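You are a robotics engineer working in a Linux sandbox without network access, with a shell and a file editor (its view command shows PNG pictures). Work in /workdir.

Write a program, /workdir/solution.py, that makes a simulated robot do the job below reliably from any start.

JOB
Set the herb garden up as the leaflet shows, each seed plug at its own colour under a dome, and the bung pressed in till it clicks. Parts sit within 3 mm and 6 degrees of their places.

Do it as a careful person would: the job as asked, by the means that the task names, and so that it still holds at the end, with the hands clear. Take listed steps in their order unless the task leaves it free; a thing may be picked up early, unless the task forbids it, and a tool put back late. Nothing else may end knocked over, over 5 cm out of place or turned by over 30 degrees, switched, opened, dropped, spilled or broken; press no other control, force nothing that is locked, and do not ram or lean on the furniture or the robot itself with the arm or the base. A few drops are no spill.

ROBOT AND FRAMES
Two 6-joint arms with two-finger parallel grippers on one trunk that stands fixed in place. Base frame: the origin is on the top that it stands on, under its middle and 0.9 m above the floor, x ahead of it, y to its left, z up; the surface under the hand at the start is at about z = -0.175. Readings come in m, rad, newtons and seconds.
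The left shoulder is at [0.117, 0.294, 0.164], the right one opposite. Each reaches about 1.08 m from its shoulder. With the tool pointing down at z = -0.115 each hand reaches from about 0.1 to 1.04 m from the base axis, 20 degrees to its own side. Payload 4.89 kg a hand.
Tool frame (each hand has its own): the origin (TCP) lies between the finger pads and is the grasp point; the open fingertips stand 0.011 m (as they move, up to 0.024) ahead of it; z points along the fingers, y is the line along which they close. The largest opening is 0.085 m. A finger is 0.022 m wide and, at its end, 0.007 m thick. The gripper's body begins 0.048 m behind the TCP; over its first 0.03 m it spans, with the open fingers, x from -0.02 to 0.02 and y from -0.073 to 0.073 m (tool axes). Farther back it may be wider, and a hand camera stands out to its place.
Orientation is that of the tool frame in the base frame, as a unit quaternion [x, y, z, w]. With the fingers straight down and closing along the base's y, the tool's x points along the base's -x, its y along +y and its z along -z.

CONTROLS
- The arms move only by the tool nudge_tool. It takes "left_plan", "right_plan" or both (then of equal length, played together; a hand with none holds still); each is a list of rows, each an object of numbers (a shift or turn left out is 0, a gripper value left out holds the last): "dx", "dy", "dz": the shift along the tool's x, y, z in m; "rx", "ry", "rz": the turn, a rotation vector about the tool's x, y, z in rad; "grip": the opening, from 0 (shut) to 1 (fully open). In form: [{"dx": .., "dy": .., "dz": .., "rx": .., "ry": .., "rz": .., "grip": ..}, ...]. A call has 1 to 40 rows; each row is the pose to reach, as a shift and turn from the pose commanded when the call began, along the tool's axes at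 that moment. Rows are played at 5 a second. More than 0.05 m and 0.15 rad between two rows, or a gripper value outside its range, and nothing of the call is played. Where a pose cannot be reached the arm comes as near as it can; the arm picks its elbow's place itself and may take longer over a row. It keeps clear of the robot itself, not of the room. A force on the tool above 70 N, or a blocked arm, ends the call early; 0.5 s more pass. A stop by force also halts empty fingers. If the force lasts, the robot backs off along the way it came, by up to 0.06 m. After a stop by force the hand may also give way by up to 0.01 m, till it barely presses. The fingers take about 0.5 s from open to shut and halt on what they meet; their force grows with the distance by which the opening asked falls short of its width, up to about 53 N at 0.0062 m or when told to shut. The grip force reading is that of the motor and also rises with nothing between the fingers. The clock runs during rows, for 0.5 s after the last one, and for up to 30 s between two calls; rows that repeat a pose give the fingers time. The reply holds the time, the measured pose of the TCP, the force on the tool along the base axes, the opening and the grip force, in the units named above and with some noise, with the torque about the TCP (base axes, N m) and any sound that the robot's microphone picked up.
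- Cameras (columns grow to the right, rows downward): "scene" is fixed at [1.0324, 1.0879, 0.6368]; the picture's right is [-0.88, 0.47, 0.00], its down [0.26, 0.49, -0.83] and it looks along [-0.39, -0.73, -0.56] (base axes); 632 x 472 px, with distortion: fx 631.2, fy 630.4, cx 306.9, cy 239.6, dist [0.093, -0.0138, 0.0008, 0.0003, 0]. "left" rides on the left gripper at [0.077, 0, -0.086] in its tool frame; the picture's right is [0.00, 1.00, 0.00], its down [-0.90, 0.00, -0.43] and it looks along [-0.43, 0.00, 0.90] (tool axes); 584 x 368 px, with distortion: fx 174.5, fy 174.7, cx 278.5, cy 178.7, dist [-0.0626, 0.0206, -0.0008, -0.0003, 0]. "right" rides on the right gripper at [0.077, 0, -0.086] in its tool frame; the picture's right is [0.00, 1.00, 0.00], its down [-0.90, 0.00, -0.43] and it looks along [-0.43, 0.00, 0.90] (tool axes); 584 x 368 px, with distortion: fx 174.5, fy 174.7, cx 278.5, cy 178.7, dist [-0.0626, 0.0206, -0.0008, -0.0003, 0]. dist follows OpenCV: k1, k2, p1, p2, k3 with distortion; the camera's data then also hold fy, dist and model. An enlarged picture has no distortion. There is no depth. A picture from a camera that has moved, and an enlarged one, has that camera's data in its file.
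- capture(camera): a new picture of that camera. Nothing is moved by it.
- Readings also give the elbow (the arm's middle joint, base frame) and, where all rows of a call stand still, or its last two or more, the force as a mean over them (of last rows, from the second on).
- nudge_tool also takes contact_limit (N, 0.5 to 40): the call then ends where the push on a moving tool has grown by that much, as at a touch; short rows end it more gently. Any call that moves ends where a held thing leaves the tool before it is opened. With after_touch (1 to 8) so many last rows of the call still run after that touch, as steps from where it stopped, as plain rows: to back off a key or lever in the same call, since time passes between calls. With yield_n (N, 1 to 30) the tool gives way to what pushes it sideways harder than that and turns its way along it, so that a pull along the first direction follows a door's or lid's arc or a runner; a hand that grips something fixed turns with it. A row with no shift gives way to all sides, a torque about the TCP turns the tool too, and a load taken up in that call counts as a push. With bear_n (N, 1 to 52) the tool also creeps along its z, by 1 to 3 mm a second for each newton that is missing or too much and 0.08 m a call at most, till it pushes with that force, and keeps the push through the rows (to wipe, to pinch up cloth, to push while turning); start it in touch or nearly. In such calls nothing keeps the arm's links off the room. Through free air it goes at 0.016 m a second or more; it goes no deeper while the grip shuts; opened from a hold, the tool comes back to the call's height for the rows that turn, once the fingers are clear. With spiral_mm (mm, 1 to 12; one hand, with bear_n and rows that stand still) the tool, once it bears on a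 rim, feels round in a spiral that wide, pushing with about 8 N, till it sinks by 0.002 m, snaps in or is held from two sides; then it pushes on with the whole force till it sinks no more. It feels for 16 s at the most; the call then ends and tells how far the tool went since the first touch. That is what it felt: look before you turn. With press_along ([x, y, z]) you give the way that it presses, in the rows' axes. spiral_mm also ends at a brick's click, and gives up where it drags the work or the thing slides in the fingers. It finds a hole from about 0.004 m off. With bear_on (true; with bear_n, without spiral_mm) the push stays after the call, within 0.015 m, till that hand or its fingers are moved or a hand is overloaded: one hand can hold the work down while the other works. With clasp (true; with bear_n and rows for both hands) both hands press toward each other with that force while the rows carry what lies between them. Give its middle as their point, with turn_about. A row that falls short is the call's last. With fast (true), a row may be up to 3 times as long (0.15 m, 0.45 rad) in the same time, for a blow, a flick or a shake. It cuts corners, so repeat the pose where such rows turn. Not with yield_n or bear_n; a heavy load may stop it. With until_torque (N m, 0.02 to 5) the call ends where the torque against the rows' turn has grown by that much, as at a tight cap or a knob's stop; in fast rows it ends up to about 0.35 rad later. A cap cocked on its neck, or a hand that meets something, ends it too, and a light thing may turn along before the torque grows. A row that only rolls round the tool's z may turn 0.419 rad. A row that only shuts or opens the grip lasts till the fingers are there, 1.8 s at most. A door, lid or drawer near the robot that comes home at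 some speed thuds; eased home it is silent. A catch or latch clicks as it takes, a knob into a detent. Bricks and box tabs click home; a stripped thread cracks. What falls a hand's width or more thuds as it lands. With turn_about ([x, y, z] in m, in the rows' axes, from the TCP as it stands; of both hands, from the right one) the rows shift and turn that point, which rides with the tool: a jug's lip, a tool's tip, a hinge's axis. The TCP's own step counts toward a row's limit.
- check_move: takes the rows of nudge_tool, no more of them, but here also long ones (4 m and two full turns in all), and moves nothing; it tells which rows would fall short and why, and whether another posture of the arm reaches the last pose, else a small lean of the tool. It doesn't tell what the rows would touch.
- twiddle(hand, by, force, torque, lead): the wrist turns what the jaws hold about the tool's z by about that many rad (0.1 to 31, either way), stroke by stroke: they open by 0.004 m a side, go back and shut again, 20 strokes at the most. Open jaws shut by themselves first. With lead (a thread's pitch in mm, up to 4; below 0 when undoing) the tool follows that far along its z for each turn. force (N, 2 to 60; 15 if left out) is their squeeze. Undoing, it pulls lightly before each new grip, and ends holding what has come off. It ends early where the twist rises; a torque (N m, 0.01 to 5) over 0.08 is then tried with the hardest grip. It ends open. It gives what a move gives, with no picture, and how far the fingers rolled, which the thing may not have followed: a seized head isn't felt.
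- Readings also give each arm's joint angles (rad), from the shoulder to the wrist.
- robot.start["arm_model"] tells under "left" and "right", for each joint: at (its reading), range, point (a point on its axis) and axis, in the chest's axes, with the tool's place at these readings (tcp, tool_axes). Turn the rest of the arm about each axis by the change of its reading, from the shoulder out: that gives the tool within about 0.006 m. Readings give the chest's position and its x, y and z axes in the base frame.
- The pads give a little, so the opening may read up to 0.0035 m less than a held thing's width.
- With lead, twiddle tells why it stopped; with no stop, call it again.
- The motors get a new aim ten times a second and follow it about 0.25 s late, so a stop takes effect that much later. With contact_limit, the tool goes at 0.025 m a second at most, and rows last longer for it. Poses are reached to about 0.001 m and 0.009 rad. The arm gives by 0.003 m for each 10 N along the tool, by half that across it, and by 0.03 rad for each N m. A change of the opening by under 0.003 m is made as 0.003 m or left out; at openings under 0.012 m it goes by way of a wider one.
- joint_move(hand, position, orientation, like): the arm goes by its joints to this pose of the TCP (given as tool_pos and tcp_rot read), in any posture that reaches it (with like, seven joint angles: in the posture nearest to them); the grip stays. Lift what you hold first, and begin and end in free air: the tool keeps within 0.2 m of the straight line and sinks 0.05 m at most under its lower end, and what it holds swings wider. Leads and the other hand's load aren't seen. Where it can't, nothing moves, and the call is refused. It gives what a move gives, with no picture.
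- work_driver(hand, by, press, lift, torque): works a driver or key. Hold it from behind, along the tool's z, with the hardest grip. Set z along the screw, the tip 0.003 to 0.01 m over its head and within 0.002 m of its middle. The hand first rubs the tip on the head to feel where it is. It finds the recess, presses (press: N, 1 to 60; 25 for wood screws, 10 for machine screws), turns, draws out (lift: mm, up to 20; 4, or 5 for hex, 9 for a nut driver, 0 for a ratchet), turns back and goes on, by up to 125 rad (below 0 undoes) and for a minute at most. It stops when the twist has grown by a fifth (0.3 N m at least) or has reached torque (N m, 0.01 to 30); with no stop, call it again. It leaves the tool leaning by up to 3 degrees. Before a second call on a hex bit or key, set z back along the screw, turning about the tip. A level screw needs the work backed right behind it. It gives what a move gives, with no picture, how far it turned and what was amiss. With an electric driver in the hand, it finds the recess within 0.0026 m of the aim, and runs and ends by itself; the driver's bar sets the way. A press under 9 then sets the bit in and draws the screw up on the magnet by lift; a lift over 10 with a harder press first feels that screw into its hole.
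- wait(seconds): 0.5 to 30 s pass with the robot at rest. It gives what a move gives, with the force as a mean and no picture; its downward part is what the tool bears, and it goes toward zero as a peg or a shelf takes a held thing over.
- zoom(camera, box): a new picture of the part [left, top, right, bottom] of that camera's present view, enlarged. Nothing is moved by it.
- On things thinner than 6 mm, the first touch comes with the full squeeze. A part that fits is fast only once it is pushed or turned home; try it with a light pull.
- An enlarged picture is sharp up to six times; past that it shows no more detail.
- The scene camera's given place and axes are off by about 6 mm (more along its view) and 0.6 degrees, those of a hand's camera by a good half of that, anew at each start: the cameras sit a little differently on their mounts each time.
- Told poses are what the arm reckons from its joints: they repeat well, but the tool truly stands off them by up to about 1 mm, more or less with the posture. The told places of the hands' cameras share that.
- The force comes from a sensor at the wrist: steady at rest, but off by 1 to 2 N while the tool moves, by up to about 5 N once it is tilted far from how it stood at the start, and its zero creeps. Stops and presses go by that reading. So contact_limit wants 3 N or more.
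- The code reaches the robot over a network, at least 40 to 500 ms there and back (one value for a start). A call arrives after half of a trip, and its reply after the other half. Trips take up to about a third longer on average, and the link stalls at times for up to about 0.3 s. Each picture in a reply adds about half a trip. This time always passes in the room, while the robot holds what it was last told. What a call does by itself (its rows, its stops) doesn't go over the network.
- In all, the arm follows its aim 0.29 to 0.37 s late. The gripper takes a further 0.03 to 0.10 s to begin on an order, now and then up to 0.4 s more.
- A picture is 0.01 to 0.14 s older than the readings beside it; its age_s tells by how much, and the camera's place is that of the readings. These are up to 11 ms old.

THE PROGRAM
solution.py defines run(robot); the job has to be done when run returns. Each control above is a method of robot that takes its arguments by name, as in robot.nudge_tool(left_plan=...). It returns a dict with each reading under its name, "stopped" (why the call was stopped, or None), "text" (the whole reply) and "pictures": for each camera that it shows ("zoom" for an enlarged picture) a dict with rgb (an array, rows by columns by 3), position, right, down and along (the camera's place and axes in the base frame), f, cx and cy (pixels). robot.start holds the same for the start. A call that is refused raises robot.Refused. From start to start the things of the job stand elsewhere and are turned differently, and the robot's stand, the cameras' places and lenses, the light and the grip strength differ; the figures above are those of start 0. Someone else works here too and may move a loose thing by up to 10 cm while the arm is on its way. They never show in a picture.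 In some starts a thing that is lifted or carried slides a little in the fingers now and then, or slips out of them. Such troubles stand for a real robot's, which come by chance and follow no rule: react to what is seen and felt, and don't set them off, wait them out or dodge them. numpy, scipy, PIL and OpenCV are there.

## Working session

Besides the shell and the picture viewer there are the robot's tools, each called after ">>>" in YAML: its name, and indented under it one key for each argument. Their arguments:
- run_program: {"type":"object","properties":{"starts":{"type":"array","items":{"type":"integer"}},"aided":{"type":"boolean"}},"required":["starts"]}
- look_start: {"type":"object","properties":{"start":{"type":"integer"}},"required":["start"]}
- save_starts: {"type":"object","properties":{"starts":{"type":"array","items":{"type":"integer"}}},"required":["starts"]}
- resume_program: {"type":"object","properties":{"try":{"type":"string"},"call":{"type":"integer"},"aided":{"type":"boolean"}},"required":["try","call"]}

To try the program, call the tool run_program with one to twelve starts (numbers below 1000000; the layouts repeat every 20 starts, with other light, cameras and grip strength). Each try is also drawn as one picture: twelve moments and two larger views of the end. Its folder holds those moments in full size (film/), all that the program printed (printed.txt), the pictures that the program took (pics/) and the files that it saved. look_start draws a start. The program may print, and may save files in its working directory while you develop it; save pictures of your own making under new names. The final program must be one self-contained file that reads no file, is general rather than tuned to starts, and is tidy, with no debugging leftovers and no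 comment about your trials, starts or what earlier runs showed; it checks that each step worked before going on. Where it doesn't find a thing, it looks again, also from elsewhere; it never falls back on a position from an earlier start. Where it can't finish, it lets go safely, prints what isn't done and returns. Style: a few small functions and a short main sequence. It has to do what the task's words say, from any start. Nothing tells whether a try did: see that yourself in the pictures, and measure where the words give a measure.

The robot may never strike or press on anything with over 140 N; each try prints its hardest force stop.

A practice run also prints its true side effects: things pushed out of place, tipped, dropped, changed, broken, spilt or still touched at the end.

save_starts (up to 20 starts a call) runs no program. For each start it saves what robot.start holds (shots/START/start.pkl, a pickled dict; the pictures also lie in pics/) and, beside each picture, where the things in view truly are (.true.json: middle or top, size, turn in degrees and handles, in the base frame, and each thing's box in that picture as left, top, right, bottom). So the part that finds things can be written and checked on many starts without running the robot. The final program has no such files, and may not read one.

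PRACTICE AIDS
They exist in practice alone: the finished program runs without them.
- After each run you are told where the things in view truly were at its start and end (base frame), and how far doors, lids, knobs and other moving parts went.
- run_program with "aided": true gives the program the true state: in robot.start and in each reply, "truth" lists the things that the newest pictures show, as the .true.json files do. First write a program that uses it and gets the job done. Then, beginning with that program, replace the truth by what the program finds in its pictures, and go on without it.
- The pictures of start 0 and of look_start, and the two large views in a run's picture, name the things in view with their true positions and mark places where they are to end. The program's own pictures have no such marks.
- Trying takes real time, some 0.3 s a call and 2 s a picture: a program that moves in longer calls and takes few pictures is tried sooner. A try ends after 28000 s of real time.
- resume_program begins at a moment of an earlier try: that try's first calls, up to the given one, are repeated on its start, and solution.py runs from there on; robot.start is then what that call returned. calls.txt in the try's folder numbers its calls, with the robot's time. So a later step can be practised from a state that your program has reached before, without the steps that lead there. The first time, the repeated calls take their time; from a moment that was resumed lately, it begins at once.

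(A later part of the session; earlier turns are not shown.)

View /workdir/v/a.png

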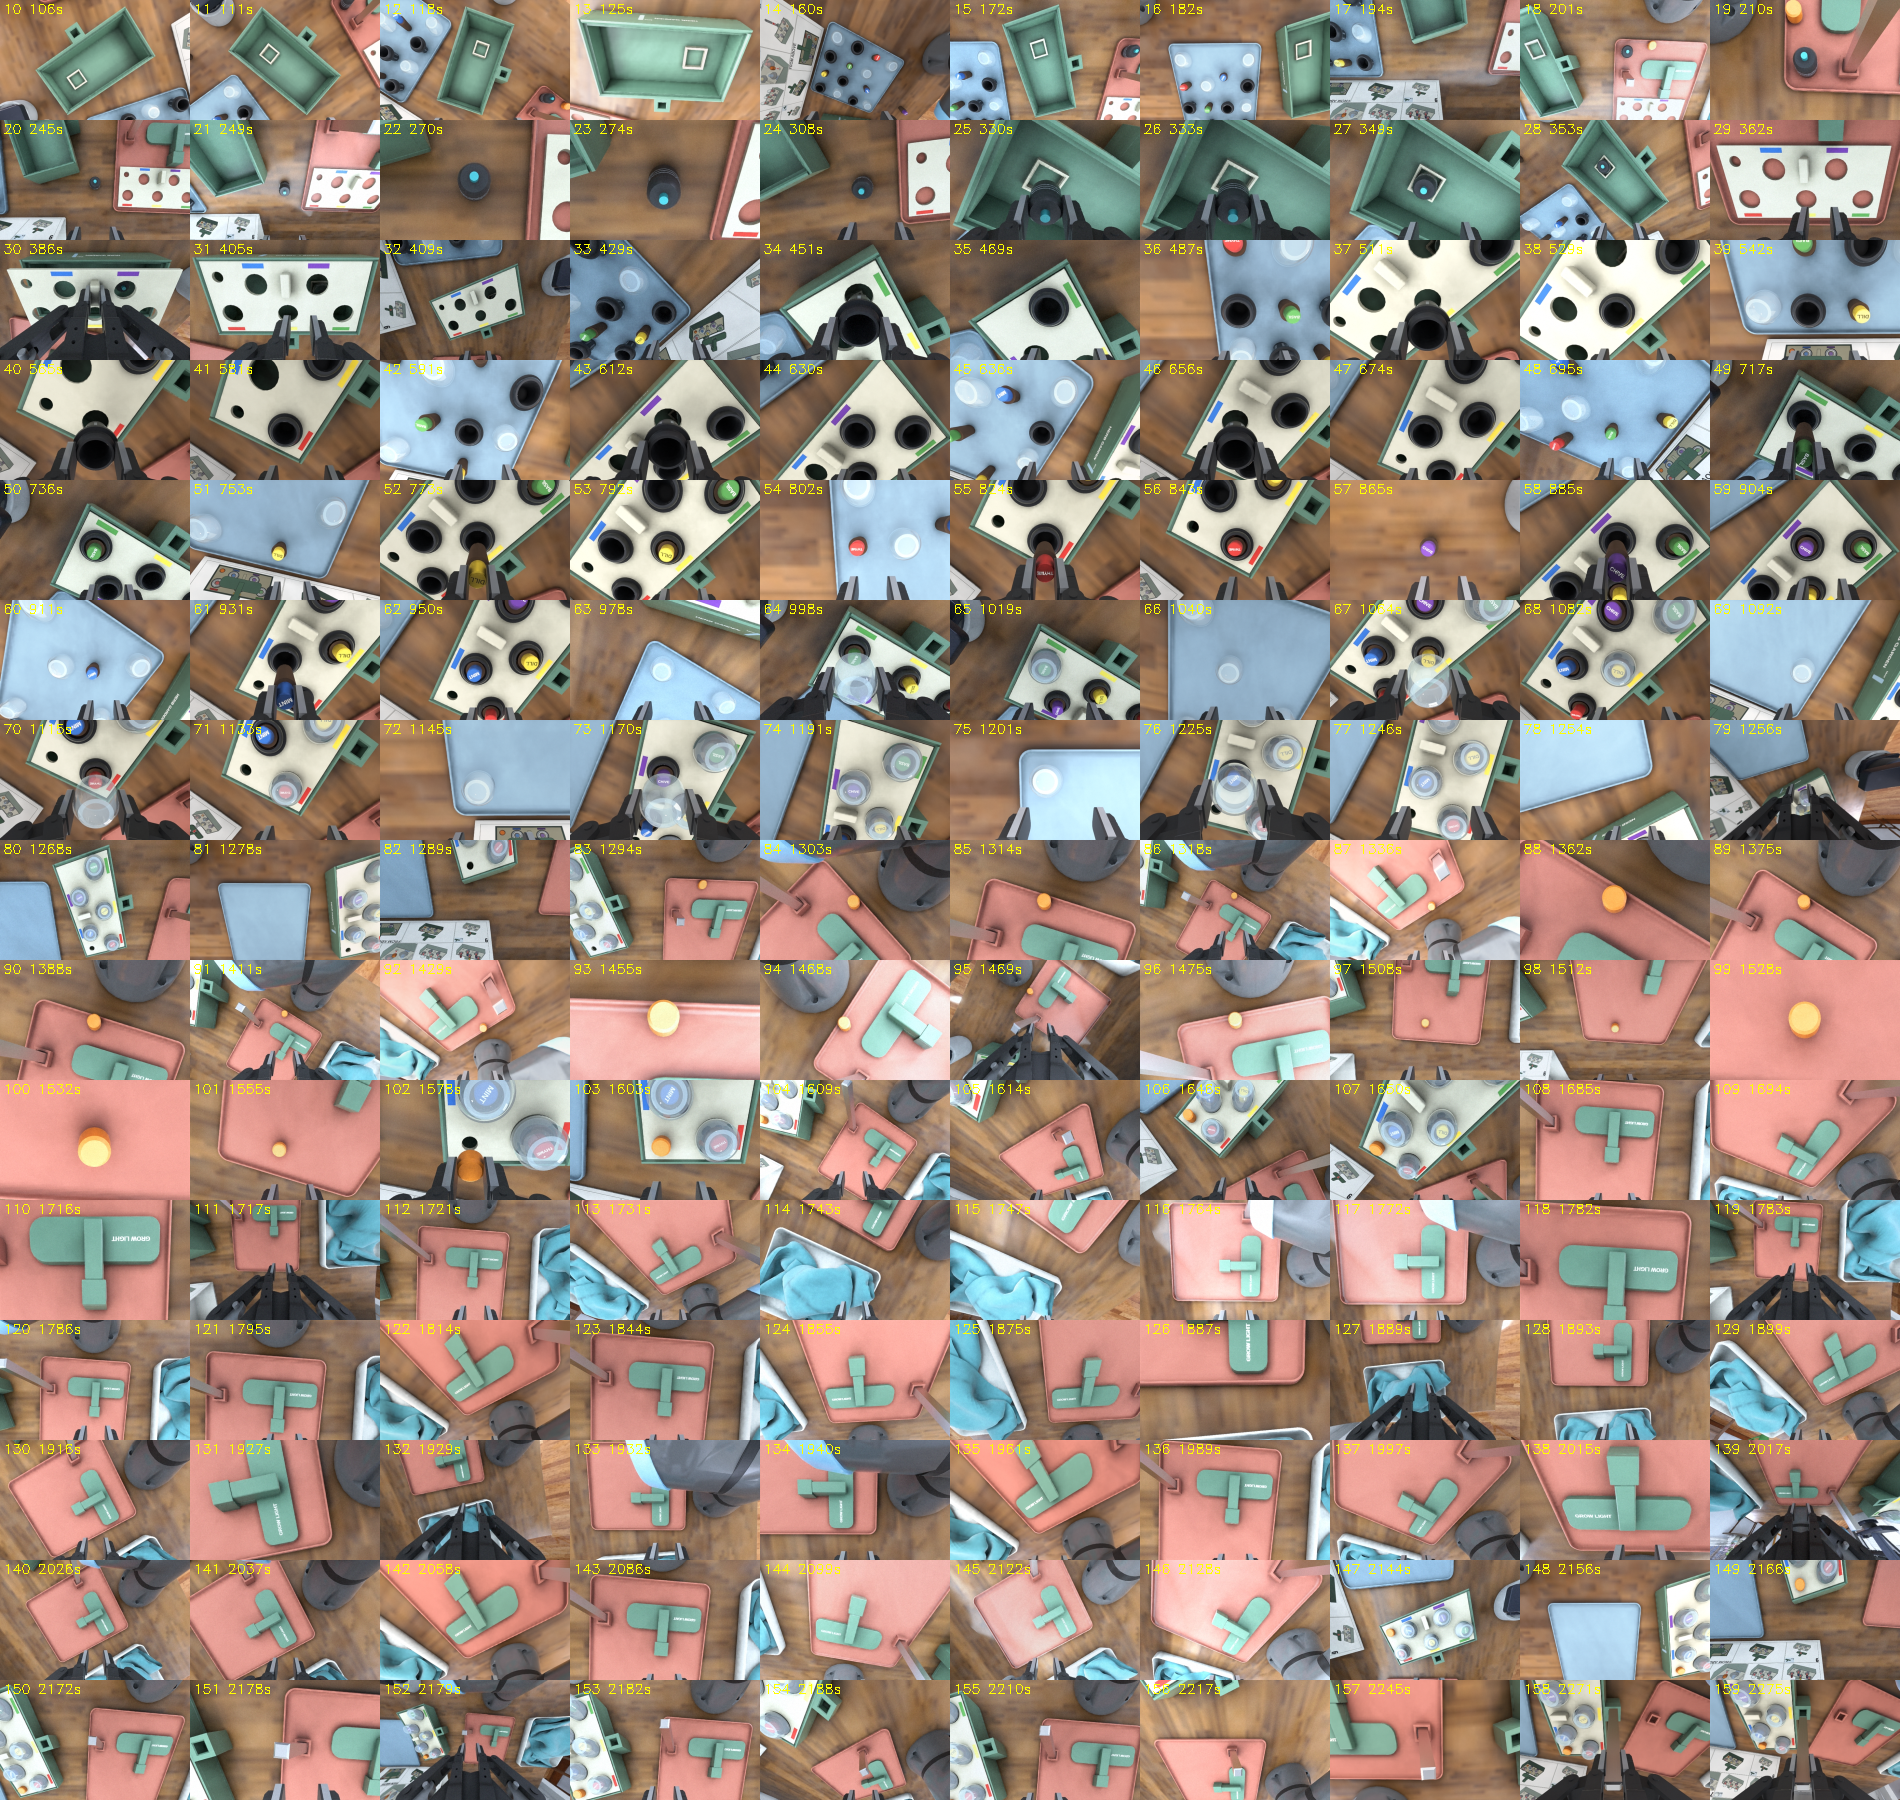

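```bash
cd /workdir && md5sum solution.py final_044.py && ls -d runs/* 2>/dev/null | tail -5; ls | head -80
```

```text
99a26a45213acaee575167b7fe6b2fa4  solution.py
99a26a45213acaee575167b7fe6b2fa4  final_044.py
runs/043_start7019
runs/044_start8200
runs/044_start8207
runs/044_start8211
runs/044_start8214
armtest.py
b2.py
b3.py
bm.py
build.sh
bungs.pkl
bv.py
c1.py
cal1.pkl
ch.py
dev.py
dry.py
dv.py
e1.py
e2.py
e3.py
ed.py
exp.py
explore_base.py
fake.py
fin.py
fin1.py
fin2.py
final_044.py
geo.py
inject.py
m1.py
m2.py
m3.py
m4.py
m5.py
m6.py
m7.py
mkres.py
mont.py
o0.txt
o1.txt
pics
res.py
runs
sheet.py
short.py
shots
sm.py
sol.py
sol_old.py
solution.py
src
src_bak_022
src_bak_025
src_bak_031
src_bak_036
src_bak_043
start0
surveys.pkl
t1.py
t10.py
t11.py
t12.py
t13.py
t14.py
t15.py
t16.py
t17.py
t18.py
t19.py
t2.py
t20.py
t21.py
t22.py
t23.py
t24.py
t25.py
t26.py
t27.py
t28.py
t29.py
t3.py
t30.py
```

>>> run_program:
  starts: [8301,8305,8308,8316]

```text
start 8301: the program ran to its end; ended at 1436 s after 534 calls; force stops 0; side effects: none; picture: runs/045_start8301/film.png
truly, at the start (base frame, m): herb garden tank middle [0.553, -0.049, -0.14], turned 73.0 degrees; little water pump middle [0.615, -0.258, -0.149], turned 94.0 degrees; planting deck middle [0.42, -0.371, -0.158], turned 94.0 degrees; black net cup middle [0.404, 0.159, -0.15], turned 90.0 degrees; basil seed plug middle [0.478, 0.287, -0.144], turned 90.0 degrees; clear sprouting dome middle [0.404, 0.351, -0.154], turned 90.0 degrees; black net cup middle [0.404, 0.287, -0.15], turned 90.0 degrees; chive seed plug middle [0.604, 0.26, -0.144], turned 124.0 degrees; clear sprouting dome middle [0.478, 0.159, -0.154], turned 90.0 degrees; black net cup middle [0.478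, 0.223, -0.15], turned 90.0 degrees; dill seed plug middle [0.404, 0.223, -0.144], turned 90.0 degrees; clear sprouting dome middle [0.552, 0.287, -0.154], turned 90.0 degrees; black net cup middle [0.478, 0.351, -0.15], turned 90.0 degrees; mint seed plug middle [0.552, 0.223, -0.144], turned 90.0 degrees; clear sprouting dome middle [0.626, 0.159, -0.154], turned 90.0 degrees; black net cup middle [0.552, 0.159, -0.15], turned 90.0 degrees
truly, at the end (base frame, m): herb garden tank middle [0.554, -0.049, -0.14], turned 73.0 degrees; little water pump middle [0.552, -0.112, -0.141], turned 152.0 degrees; planting deck middle [0.569, -0.054, -0.1], turned 73.0 degrees; black net cup middle [0.608, -0.018, -0.116], turned 78.0 degrees; basil seed plug middle [0.519, -0.136, -0.106], turned 44.0 degrees; clear sprouting dome middle [0.519, -0.135, -0.087], turned 42.0 degrees; black net cup middle [0.547, -0.048, -0.116], turned 58.0 degrees; chive seed plug middle [0.581, -0.107, -0.106], turned 93.0 degrees; clear sprouting dome middle [0.607, -0.019, -0.087], turned -1.0 degrees; black net cup middle [0.573, 0.04, -0.116], turned 31.0 degrees; dill seed plug middle [0.546, -0.048, -0.106], turned 75.0 degrees; clear sprouting dome middle [0.574, 0.04, -0.087], turned 73.0 degrees; black net cup middle [0.519, -0.136, -0.116], turned -3.0 degrees; mint seed plug middle [0.609, -0.019, -0.106], turned 66.0 degrees; clear sprouting dome middle [0.581, -0.107, -0.087], turned 14.0 degrees; black net cup middle [0.581, -0.107, -0.116], turned 75.0 degrees

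start 8305: the program ran to its end; ended at 1166 s after 524 calls; force stops 0; side effects: none; picture: runs/045_start8305/film.png
truly, at the start (base frame, m): herb garden tank middle [0.588, -0.048, -0.14], turned -10.0 degrees; little water pump middle [0.618, -0.21, -0.149], turned 93.0 degrees; planting deck middle [0.421, -0.32, -0.158], turned 93.0 degrees; black net cup middle [0.404, 0.209, -0.15], turned 90.0 degrees; basil seed plug middle [0.478, 0.337, -0.144], turned 90.0 degrees; clear sprouting dome middle [0.404, 0.401, -0.154], turned 90.0 degrees; black net cup middle [0.404, 0.337, -0.15], turned 90.0 degrees; chive seed plug middle [0.846, 0.254, -0.148], turned 43.0 degrees; clear sprouting dome middle [0.478, 0.209, -0.154], turned 90.0 degrees; black net cup middle [0.478, 0.273, -0.15], turned 90.0 degrees; dill seed plug middle [0.404, 0.273, -0.144], turned 90.0 degrees; clear sprouting dome middle [0.552, 0.337, -0.154], turned 90.0 degrees; black net cup middle [0.478, 0.401, -0.15], turned 90.0 degrees; mint seed plug middle [0.601, 0.285, -0.144], turned -51.0 degrees; clear sprouting dome middle [0.626, 0.209, -0.154], turned 90.0 degrees; black net cup middle [0.552, 0.209, -0.15], turned 90.0 degrees
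truly, at the end (base frame, m): herb garden tank middle [0.588, -0.048, -0.14], turned -10.0 degrees; little water pump middle [0.526, -0.055, -0.141], turned 158.0 degrees; planting deck middle [0.584, -0.065, -0.1], turned -10.0 degrees; black net cup middle [0.535, -0.082, -0.116], turned 67.0 degrees; basil seed plug middle [0.499, -0.027, -0.106], turned 65.0 degrees; clear sprouting dome middle [0.536, -0.082, -0.087], turned 49.0 degrees; black net cup middle [0.679, -0.058, -0.116], turned 49.0 degrees; chive seed plug middle [0.536, -0.082, -0.106], turned 2.0 degrees; clear sprouting dome middle [0.589, -0.041, -0.087], turned 51.0 degrees; black net cup middle [0.589, -0.041, -0.116], turned 65.0 degrees; dill seed plug middle [0.589, -0.041, -0.106], turned 65.0 degrees; clear sprouting dome middle [0.498, -0.027, -0.087], turned 65.0 degrees; black net cup middle [0.498, -0.027, -0.116], turned 49.0 degrees; mint seed plug middle [0.624, -0.099, -0.106], turned -76.0 degrees; clear sprouting dome middle [0.68, -0.058, -0.087], turned 81.0 degrees; black net cup middle [0.625, -0.098, -0.116], turned 81.0 degrees

start 8308: the program ran to its end; ended at 1222 s after 523 calls; force stops 0; side effects: none; picture: runs/045_start8308/film.png
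truly, at the start (base frame, m): herb garden tank middle [0.518, -0.046, -0.14], turned -17.0 degrees; little water pump middle [0.64, -0.255, -0.149], turned 91.0 degrees; planting deck middle [0.44, -0.359, -0.158], turned 91.0 degrees; black net cup middle [0.404, 0.159, -0.15], turned 90.0 degrees; basil seed plug middle [0.478, 0.287, -0.144], turned 90.0 degrees; clear sprouting dome middle [0.404, 0.351, -0.154], turned 90.0 degrees; black net cup middle [0.404, 0.287, -0.15], turned 90.0 degrees; chive seed plug middle [0.788, 0.261, -0.148], turned 10.0 degrees; clear sprouting dome middle [0.478, 0.159, -0.154], turned 90.0 degrees; black net cup middle [0.478, 0.223, -0.15], turned 90.0 degrees; dill seed plug middle [0.404, 0.223, -0.144], turned 90.0 degrees; clear sprouting dome middle [0.552, 0.287, -0.154], turned 90.0 degrees; black net cup middle [0.478, 0.351, -0.15], turned 90.0 degrees; mint seed plug middle [0.552, 0.223, -0.144], turned 90.0 degrees; clear sprouting dome middle [0.626, 0.159, -0.154], turned 90.0 degrees; black net cup middle [0.552, 0.159, -0.15], turned 90.0 degrees
truly, at the end (base frame, m): herb garden tank middle [0.518, -0.046, -0.14], turned -17.0 degrees; little water pump middle [0.455, -0.046, -0.141], turned -48.0 degrees; planting deck middle [0.513, -0.063, -0.1], turned -17.0 degrees; black net cup middle [0.55, -0.102, -0.116], turned 73.0 degrees; basil seed plug middle [0.432, -0.014, -0.106], turned 58.0 degrees; clear sprouting dome middle [0.432, -0.015, -0.087], turned 42.0 degrees; black net cup middle [0.609, -0.066, -0.116], turned 59.0 degrees; chive seed plug middle [0.462, -0.074, -0.106], turned -22.0 degrees; clear sprouting dome middle [0.462, -0.075, -0.087], turned 89.0 degrees; black net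 cup middle [0.52, -0.039, -0.116], turned 75.0 degrees; dill seed plug middle [0.52, -0.04, -0.106], turned 73.0 degrees; clear sprouting dome middle [0.609, -0.067, -0.087], turned 58.0 degrees; black net cup middle [0.432, -0.014, -0.116], turned 41.0 degrees; mint seed plug middle [0.549, -0.102, -0.106], turned 56.0 degrees; clear sprouting dome middle [0.55, -0.102, -0.087], turned 73.0 degrees; black net cup middle [0.462, -0.075, -0.116], turned 75.0 degrees

start 8316: the program ran to its end; ended at 1339 s after 545 calls; force stops 0; side effects: none; picture: runs/045_start8316/film.png
truly, at the start (base frame, m): herb garden tank middle [0.565, 0.043, -0.14], turned -26.0 degrees; little water pump middle [0.635, -0.165, -0.149], turned 89.0 degrees; planting deck middle [0.431, -0.262, -0.158], turned 89.0 degrees; black net cup middle [0.404, 0.259, -0.15], turned 90.0 degrees; basil seed plug middle [0.478, 0.387, -0.144], turned 90.0 degrees; clear sprouting dome middle [0.404, 0.451, -0.154], turned 90.0 degrees; black net cup middle [0.404, 0.387, -0.15], turned 90.0 degrees; chive seed plug middle [0.626, 0.387, -0.144], turned 90.0 degrees; clear sprouting dome middle [0.478, 0.259, -0.154], turned 90.0 degrees; black net cup middle [0.478, 0.323, -0.15], turned 90.0 degrees; dill seed plug middle [0.404, 0.323, -0.144], turned 90.0 degrees; clear sprouting dome middle [0.552, 0.387, -0.154], turned 90.0 degrees; black net cup middle [0.478, 0.451, -0.15], turned 90.0 degrees; mint seed plug middle [0.552, 0.323, -0.144], turned 90.0 degrees; clear sprouting dome middle [0.626, 0.259, -0.154], turned 90.0 degrees; black net cup middle [0.552, 0.259, -0.15], turned 90.0 degrees
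truly, at the end (base frame, m): herb garden tank middle [0.565, 0.043, -0.14], turned -26.0 degrees; little water pump middle [0.502, 0.053, -0.141], turned -102.0 degrees; planting deck middle [0.558, 0.027, -0.1], turned -26.0 degrees; black net cup middle [0.588, -0.016, -0.116], turned 64.0 degrees; basil seed plug middle [0.486, 0.088, -0.106], turned 49.0 degrees; clear sprouting dome middle [0.568, 0.049, -0.087], turned 79.0 degrees; black net cup middle [0.486, 0.088, -0.116], turned 46.0 degrees; chive seed plug middle [0.505, 0.023, -0.106], turned 49.0 degrees; clear sprouting dome middle [0.589, -0.017, -0.087], turned 64.0 degrees; black net cup middle [0.652, 0.009, -0.116], turned 65.0 degrees; dill seed plug middle [0.568, 0.049, -0.106], turned 64.0 degrees; clear sprouting dome middle [0.652, 0.008, -0.087], turned 49.0 degrees; black net cup middle [0.568, 0.049, -0.116], turned 35.0 degrees; mint seed plug middle [0.588, -0.017, -0.106], turned 65.0 degrees; clear sprouting dome middle [0.506, 0.023, -0.087], turned 65.0 degrees; black net cup middle [0.505, 0.023, -0.116], turned 64.0 degrees
```

```bash
cd /workdir && for r in runs/045_*; do echo "== $r"; cat $r/printed.txt; done; python3 fin2.py runs/045_start8301 runs/045_start8305 runs/045_start8308 runs/045_start8316; cat fin2.py
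```

```text
== runs/045_start8301
== runs/045_start8305
== runs/045_start8308
== runs/045_start8316
"""fin2.py RUN... : per run, the program's own check pictures of bung, post and lamp (last pictures) -> v/a.png"""
import sys,glob,cv2,numpy as np
rows=[]
for r in sys.argv[1:]:
    ps=sorted(glob.glob(f'runs/{r}/pics/*.png'),key=lambda p:int(p.split('/')[-1].split('_')[0]))[-10:]
    ims=[cv2.resize(cv2.imread(p),(365,230),interpolation=cv2.INTER_AREA) for p in ps]; cv2.putText(ims[0],r,(5,20),0,.6,(0,255,255),2)
    rows+=[np.hstack(ims[:5]),np.hstack(ims[5:])]
cv2.imwrite('v/a.png',np.vstack(rows))Traceback (most recent call last):
  File "/workdir/fin2.py", line 6, in <module>
    ims=[cv2.resize(cv2.imread(p),(365,230),interpolation=cv2.INTER_AREA) for p in ps]; cv2.putText(ims[0],r,(5,20),0,.6,(0,255,255),2)
                                                                                                    ~~~^^^
IndexError: list index out of range
```

```bash
cd /workdir && python3 fin2.py 045_start8301 045_start8305 045_start8308 045_start8316
```

```text
(no output)
```

View /workdir/v/a.png

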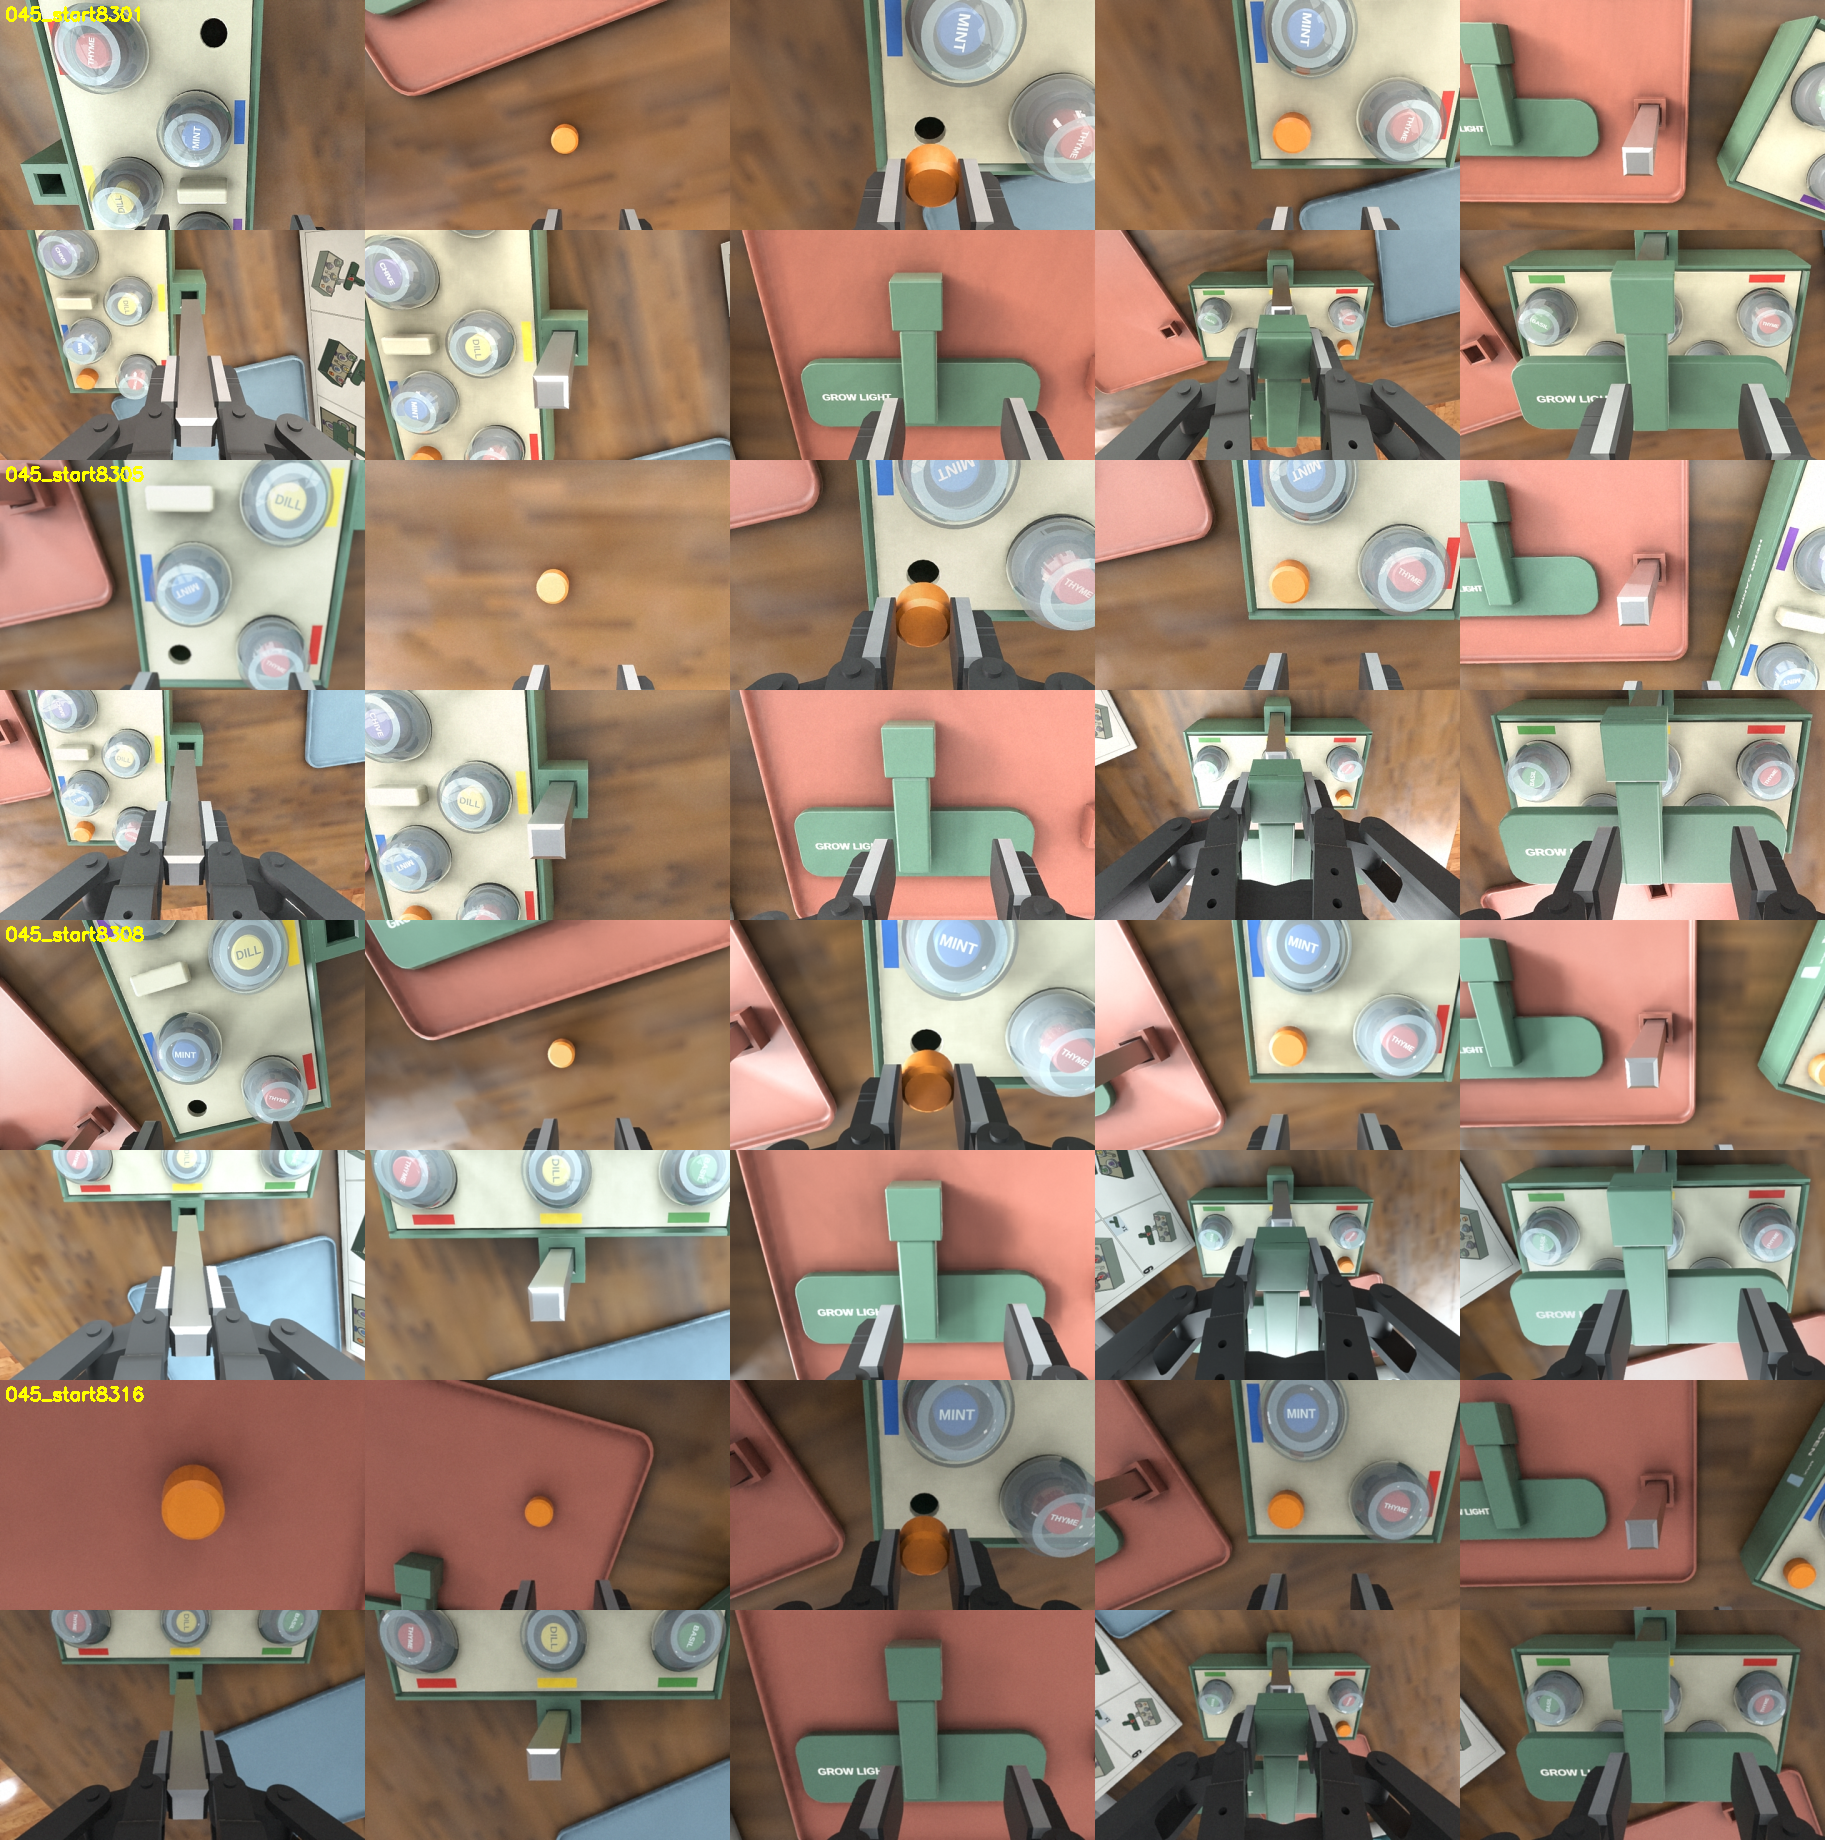

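View /workdir/runs/045_start8301/film.png

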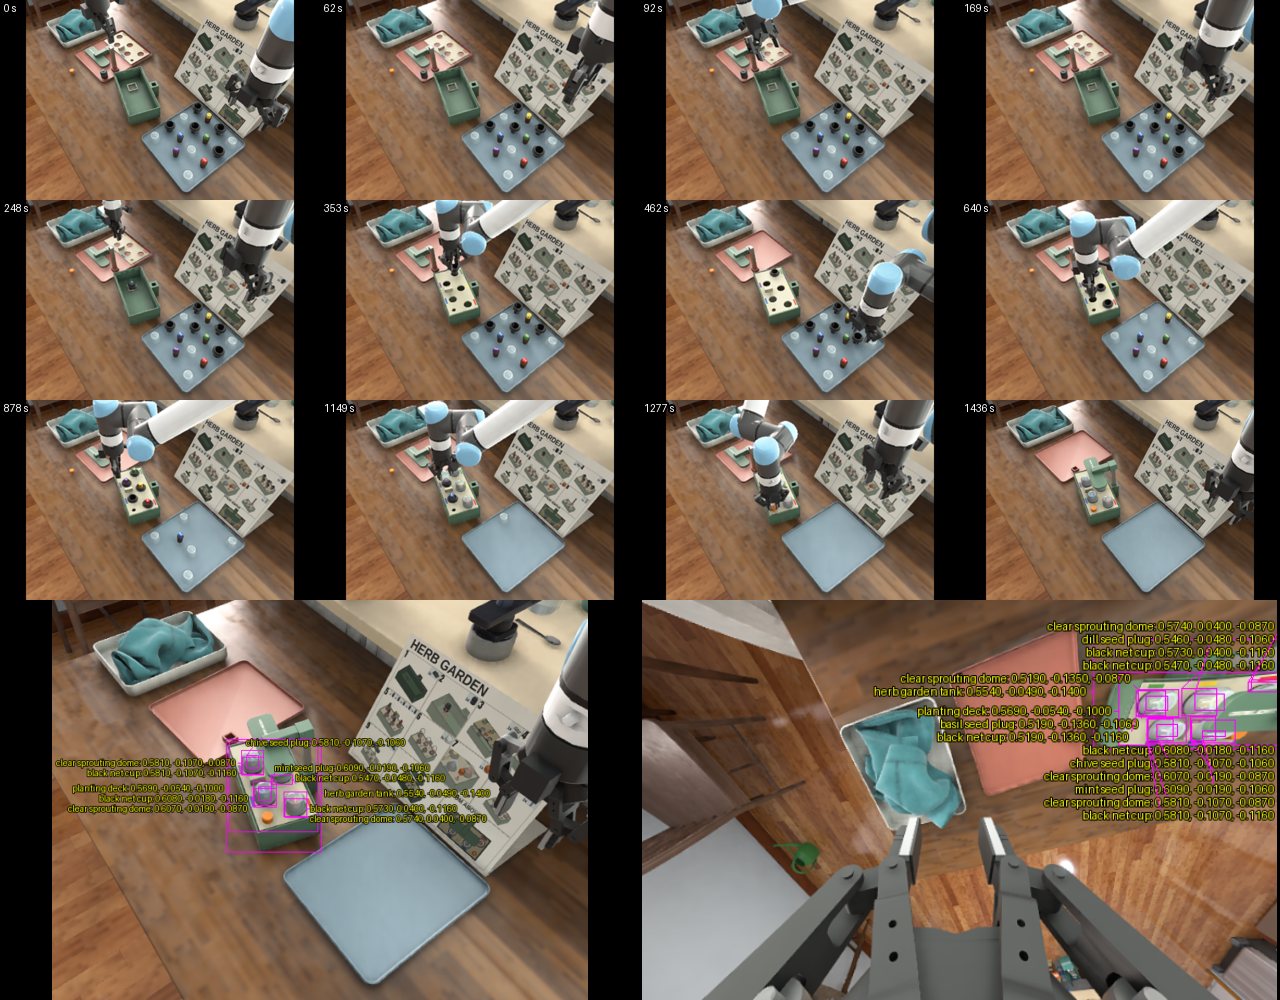

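>>> run_program:
  starts: [8402,8409,8412,8417]

```text
start 8402: the program ran to its end; ended at 1255 s after 527 calls; force stops 0; side effects: none; picture: runs/046_start8402/film.png
truly, at the start (base frame, m): herb garden tank middle [0.583, 0.003, -0.14], turned 94.0 degrees; little water pump middle [0.622, -0.181, -0.149], turned 91.0 degrees; planting deck middle [0.422, -0.285, -0.158], turned 91.0 degrees; black net cup middle [0.404, 0.209, -0.15], turned 90.0 degrees; basil seed plug middle [0.478, 0.337, -0.144], turned 90.0 degrees; clear sprouting dome middle [0.404, 0.401, -0.154], turned 90.0 degrees; black net cup middle [0.404, 0.337, -0.15], turned 90.0 degrees; chive seed plug middle [0.784, 0.289, -0.148], turned 100.0 degrees; clear sprouting dome middle [0.478, 0.209, -0.154], turned 90.0 degrees; black net cup middle [0.478, 0.273, -0.15], turned 90.0 degrees; dill seed plug middle [0.404, 0.273, -0.144], turned 90.0 degrees; clear sprouting dome middle [0.552, 0.337, -0.154], turned 90.0 degrees; black net cup middle [0.478, 0.401, -0.15], turned 90.0 degrees; mint seed plug middle [0.552, 0.273, -0.144], turned 90.0 degrees; clear sprouting dome middle [0.626, 0.209, -0.154], turned 90.0 degrees; black net cup middle [0.552, 0.209, -0.15], turned 90.0 degrees
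truly, at the end (base frame, m): herb garden tank middle [0.583, 0.003, -0.14], turned 94.0 degrees; planting deck middle [0.601, 0.004, -0.1], turned 94.0 degrees; black net cup middle [0.631, -0.04, -0.116], turned 82.0 degrees; basil seed plug middle [0.585, -0.09, -0.106], turned 71.0 degrees; clear sprouting dome middle [0.585, -0.09, -0.087], turned 33.0 degrees; black net cup middle [0.578, 0.001, -0.116], turned 48.0 degrees; chive seed plug middle [0.632, -0.041, -0.106], turned 74.0 degrees; clear sprouting dome middle [0.631, -0.041, -0.087], turned 35.0 degrees; black net cup middle [0.57, 0.094, -0.116], turned 34.0 degrees; dill seed plug middle [0.579, 0.001, -0.106], turned 60.0 degrees; clear sprouting dome middle [0.571, 0.094, -0.087], turned 64.0 degrees; black net cup middle [0.584, -0.09, -0.116], turned 17.0 degrees; mint seed plug middle [0.624, 0.051, -0.106], turned 64.0 degrees; clear sprouting dome middle [0.623, 0.052, -0.087], turned 65.0 degrees; black net cup middle [0.623, 0.052, -0.116], turned 82.0 degrees; thyme seed plug middle [0.571, 0.093, -0.106], turned 49.0 degrees

start 8409: the program ran to its end; ended at 1126 s after 518 calls; force stops 0; side effects: none; picture: runs/046_start8409/film.png
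truly, at the start (base frame, m): herb garden tank middle [0.525, 0.048, -0.14], turned 162.0 degrees; little water pump middle [0.623, -0.136, -0.149], turned 90.0 degrees; planting deck middle [0.422, -0.237, -0.158], turned 90.0 degrees; black net cup middle [0.404, 0.259, -0.15], turned 90.0 degrees; basil seed plug middle [0.478, 0.387, -0.144], turned 90.0 degrees; clear sprouting dome middle [0.404, 0.451, -0.154], turned 90.0 degrees; black net cup middle [0.404, 0.387, -0.15], turned 90.0 degrees; chive seed plug middle [0.811, 0.306, -0.148], turned 131.0 degrees; clear sprouting dome middle [0.478, 0.259, -0.154], turned 90.0 degrees; black net cup middle [0.478, 0.323, -0.15], turned 90.0 degrees; dill seed plug middle [0.404, 0.323, -0.144], turned 90.0 degrees; clear sprouting dome middle [0.552, 0.387, -0.154], turned 90.0 degrees; black net cup middle [0.478, 0.451, -0.15], turned 90.0 degrees; mint seed plug middle [0.594, 0.332, -0.144], turned -36.0 degrees; clear sprouting dome middle [0.626, 0.259, -0.154], turned 90.0 degrees; black net cup middle [0.552, 0.259, -0.15], turned 90.0 degrees
truly, at the end (base frame, m): herb garden tank middle [0.525, 0.048, -0.14], turned 162.0 degrees; little water pump middle [0.587, 0.045, -0.141], turned 72.0 degrees; planting deck middle [0.531, 0.064, -0.1], turned 162.0 degrees; black net cup middle [0.495, 0.103, -0.116], turned 71.0 degrees; basil seed plug middle [0.611, 0.011, -0.106], turned 57.0 degrees; clear sprouting dome middle [0.523, 0.039, -0.087], turned -3.0 degrees; black net cup middle [0.611, 0.012, -0.116], turned 54.0 degrees; chive seed plug middle [0.583, 0.073, -0.106], turned 112.0 degrees; clear sprouting dome middle [0.583, 0.073, -0.087], turned 71.0 degrees; black net cup middle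 [0.435, 0.069, -0.116], turned 56.0 degrees; dill seed plug middle [0.524, 0.04, -0.106], turned 71.0 degrees; clear sprouting dome middle [0.496, 0.103, -0.087], turned 56.0 degrees; black net cup middle [0.523, 0.04, -0.116], turned 41.0 degrees; mint seed plug middle [0.496, 0.103, -0.106], turned -55.0 degrees; clear sprouting dome middle [0.435, 0.069, -0.087], turned 57.0 degrees; black net cup middle [0.583, 0.074, -0.116], turned 71.0 degrees

start 8412: the program ran to its end; ended at 1286 s after 517 calls; force stops 0; side effects: none; picture: runs/046_start8412/film.png
truly, at the start (base frame, m): herb garden tank middle [0.552, 0.016, -0.14], turned -21.0 degrees; little water pump middle [0.629, -0.212, -0.149], turned 85.0 degrees; planting deck middle [0.419, -0.293, -0.158], turned 85.0 degrees; black net cup middle [0.404, 0.209, -0.15], turned 90.0 degrees; basil seed plug middle [0.478, 0.337, -0.144], turned 90.0 degrees; clear sprouting dome middle [0.404, 0.401, -0.154], turned 90.0 degrees; black net cup middle [0.404, 0.337, -0.15], turned 90.0 degrees; chive seed plug middle [0.762, 0.248, -0.148], turned -12.0 degrees; clear sprouting dome middle [0.478, 0.209, -0.154], turned 90.0 degrees; black net cup middle [0.478, 0.273, -0.15], turned 90.0 degrees; dill seed plug middle [0.404, 0.273, -0.144], turned 90.0 degrees; clear sprouting dome middle [0.552, 0.337, -0.154], turned 90.0 degrees; black net cup middle [0.478, 0.401, -0.15], turned 90.0 degrees; mint seed plug middle [0.587, 0.279, -0.144], turned 75.0 degrees; clear sprouting dome middle [0.626, 0.209, -0.154], turned 90.0 degrees; black net cup middle [0.552, 0.209, -0.15], turned 90.0 degrees
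truly, at the end (base frame, m): herb garden tank middle [0.552, 0.016, -0.14], turned -21.0 degrees; little water pump middle [0.49, 0.022, -0.141], turned 78.0 degrees; planting deck middle [0.546, 0.0, -0.1], turned -21.0 degrees; black net cup middle [0.494, -0.008, -0.116], turned 69.0 degrees; basil seed plug middle [0.47, 0.055, -0.106], turned 68.0 degrees; clear sprouting dome middle [0.47, 0.055, -0.087], turned 53.0 degrees; black net cup middle [0.641, -0.012, -0.116], turned 52.0 degrees; chive seed plug middle [0.494, -0.01, -0.106], turned -50.0 degrees; clear sprouting dome middle [0.494, -0.008, -0.087], turned 69.0 degrees; black net cup middle [0.555, 0.022, -0.116], turned 68.0 degrees; dill seed plug middle [0.555, 0.022, -0.106], turned 69.0 degrees; clear sprouting dome middle [0.641, -0.012, -0.087], turned 68.0 degrees; black net cup middle [0.469, 0.055, -0.116], turned 52.0 degrees; mint seed plug middle [0.58, -0.042, -0.106], turned 38.0 degrees; clear sprouting dome middle [0.581, -0.042, -0.087], turned 84.0 degrees; black net cup middle [0.58, -0.041, -0.116], turned 69.0 degrees

start 8417: the program ran to its end; ended at 1398 s after 550 calls; force stops 0; side effects: none; picture: runs/046_start8417/film.png
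truly, at the start (base frame, m): herb garden tank middle [0.571, 0.154, -0.14], turned -72.0 degrees; little water pump middle [0.637, -0.044, -0.149], turned 90.0 degrees; planting deck middle [0.435, -0.146, -0.158], turned 90.0 degrees; black net cup middle [0.404, 0.359, -0.15], turned 90.0 degrees; basil seed plug middle [0.478, 0.487, -0.144], turned 90.0 degrees; clear sprouting dome middle [0.404, 0.551, -0.154], turned 90.0 degrees; black net cup middle [0.404, 0.487, -0.15], turned 90.0 degrees; chive seed plug middle [0.717, 0.468, -0.148], turned -153.0 degrees; clear sprouting dome middle [0.478, 0.359, -0.154], turned 90.0 degrees; black net cup middle [0.478, 0.423, -0.15], turned 90.0 degrees; dill seed plug middle [0.404, 0.423, -0.144], turned 90.0 degrees; clear sprouting dome middle [0.552, 0.487, -0.154], turned 90.0 degrees; black net cup middle [0.478, 0.551, -0.15], turned 90.0 degrees; mint seed plug middle [0.56, 0.411, -0.144], turned -93.0 degrees; clear sprouting dome middle [0.626, 0.359, -0.154], turned 90.0 degrees; black net cup middle [0.552, 0.359, -0.15], turned 90.0 degrees
truly, at the end (base frame, m): herb garden tank middle [0.571, 0.154, -0.14], turned -72.0 degrees; little water pump middle [0.537, 0.206, -0.141], turned 92.0 degrees; planting deck middle [0.554, 0.15, -0.1], turned -72.0 degrees; black net cup middle [0.516, 0.185, -0.116], turned 61.0 degrees; basil seed plug middle [0.55, 0.245, -0.106], turned 63.0 degrees; clear sprouting dome middle [0.545, 0.098, -0.087], turned -13.0 degrees; black net cup middle [0.544, 0.098, -0.116], turned 53.0 degrees; chive seed plug middle [0.517, 0.185, -0.106], turned 180.0 degrees; clear sprouting dome middle [0.551, 0.244, -0.087], turned 77.0 degrees; black net cup middle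 [0.55, 0.244, -0.116], turned 31.0 degrees; dill seed plug middle [0.578, 0.156, -0.106], turned 48.0 degrees; clear sprouting dome middle [0.578, 0.156, -0.087], turned 56.0 degrees; black net cup middle [0.605, 0.068, -0.116], turned 18.0 degrees; mint seed plug middle [0.544, 0.097, -0.106], turned -120.0 degrees; clear sprouting dome middle [0.605, 0.068, -0.087], turned 62.0 degrees; black net cup middle [0.578, 0.156, -0.116], turned 48.0 degrees
```

```bash
cd /workdir && for r in runs/046_*; do echo "== $r"; cat $r/printed.txt; done; python3 fin2.py 046_start8402 046_start8409 046_start8412 046_start8417; head -30 runs/046_start8417/calls.txt; ls runs/046_start8417; cat sheet.py
```

```text
== runs/046_start8402
== runs/046_start8409
== runs/046_start8412
== runs/046_start8417
1 2.3 s nudge_tool
2 2.8 s capture
3 6.6 s nudge_tool
4 7.0 s capture
5 12.2 s nudge_tool
6 14.0 s nudge_tool
7 14.4 s capture
8 16.9 s nudge_tool
9 17.3 s capture
10 21.1 s nudge_tool
11 21.4 s capture
12 26.7 s nudge_tool
13 28.4 s nudge_tool
14 28.8 s capture
15 61.0 s nudge_tool
16 66.0 s nudge_tool
17 69.0 s nudge_tool
18 69.3 s zoom
19 74.5 s nudge_tool
20 75.7 s nudge_tool
21 76.0 s zoom
22 81.3 s nudge_tool
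23 82.5 s nudge_tool
24 82.9 s zoom
25 88.2 s nudge_tool
26 89.4 s nudge_tool
27 89.7 s zoom
28 97.0 s nudge_tool
29 99.0 s nudge_tool
30 104.0 s nudge_tool
calls.txt
film
film.png
pics
printed.txt
solution.py
"""sheet.py RUN first last : contact sheet of the program's pictures with times"""
import sys,glob,cv2,numpy as np
r=sys.argv[1]; ps=sorted(glob.glob(f'runs/{r}/pics/*.png'),key=lambda p:int(p.split('/')[-1].split('_')[0]))
ps=[p for p in ps if not p.split('/')[-1].startswith('000')]
T=[l.split()[1] for l in open(f'runs/{r}/calls.txt') if l.split()[-1] in('zoom','capture')]
ims=[]
for k,(p,t) in list(enumerate(zip(ps,T)))[int(sys.argv[2]):int(sys.argv[3])]:
    i=cv2.resize(cv2.imread(p),(190,120),interpolation=cv2.INTER_AREA); cv2.putText(i,f'{k} {float(t):.0f}s',(3,13),0,.45,(0,255,255),1); ims.append(i)
while len(ims)%10: ims.append(0*ims[0])
cv2.imwrite('v/a.png',np.vstack([np.hstack(ims[i:i+10]) for i in range(0,len(ims),10)])); print(len(ps),len(T))
```

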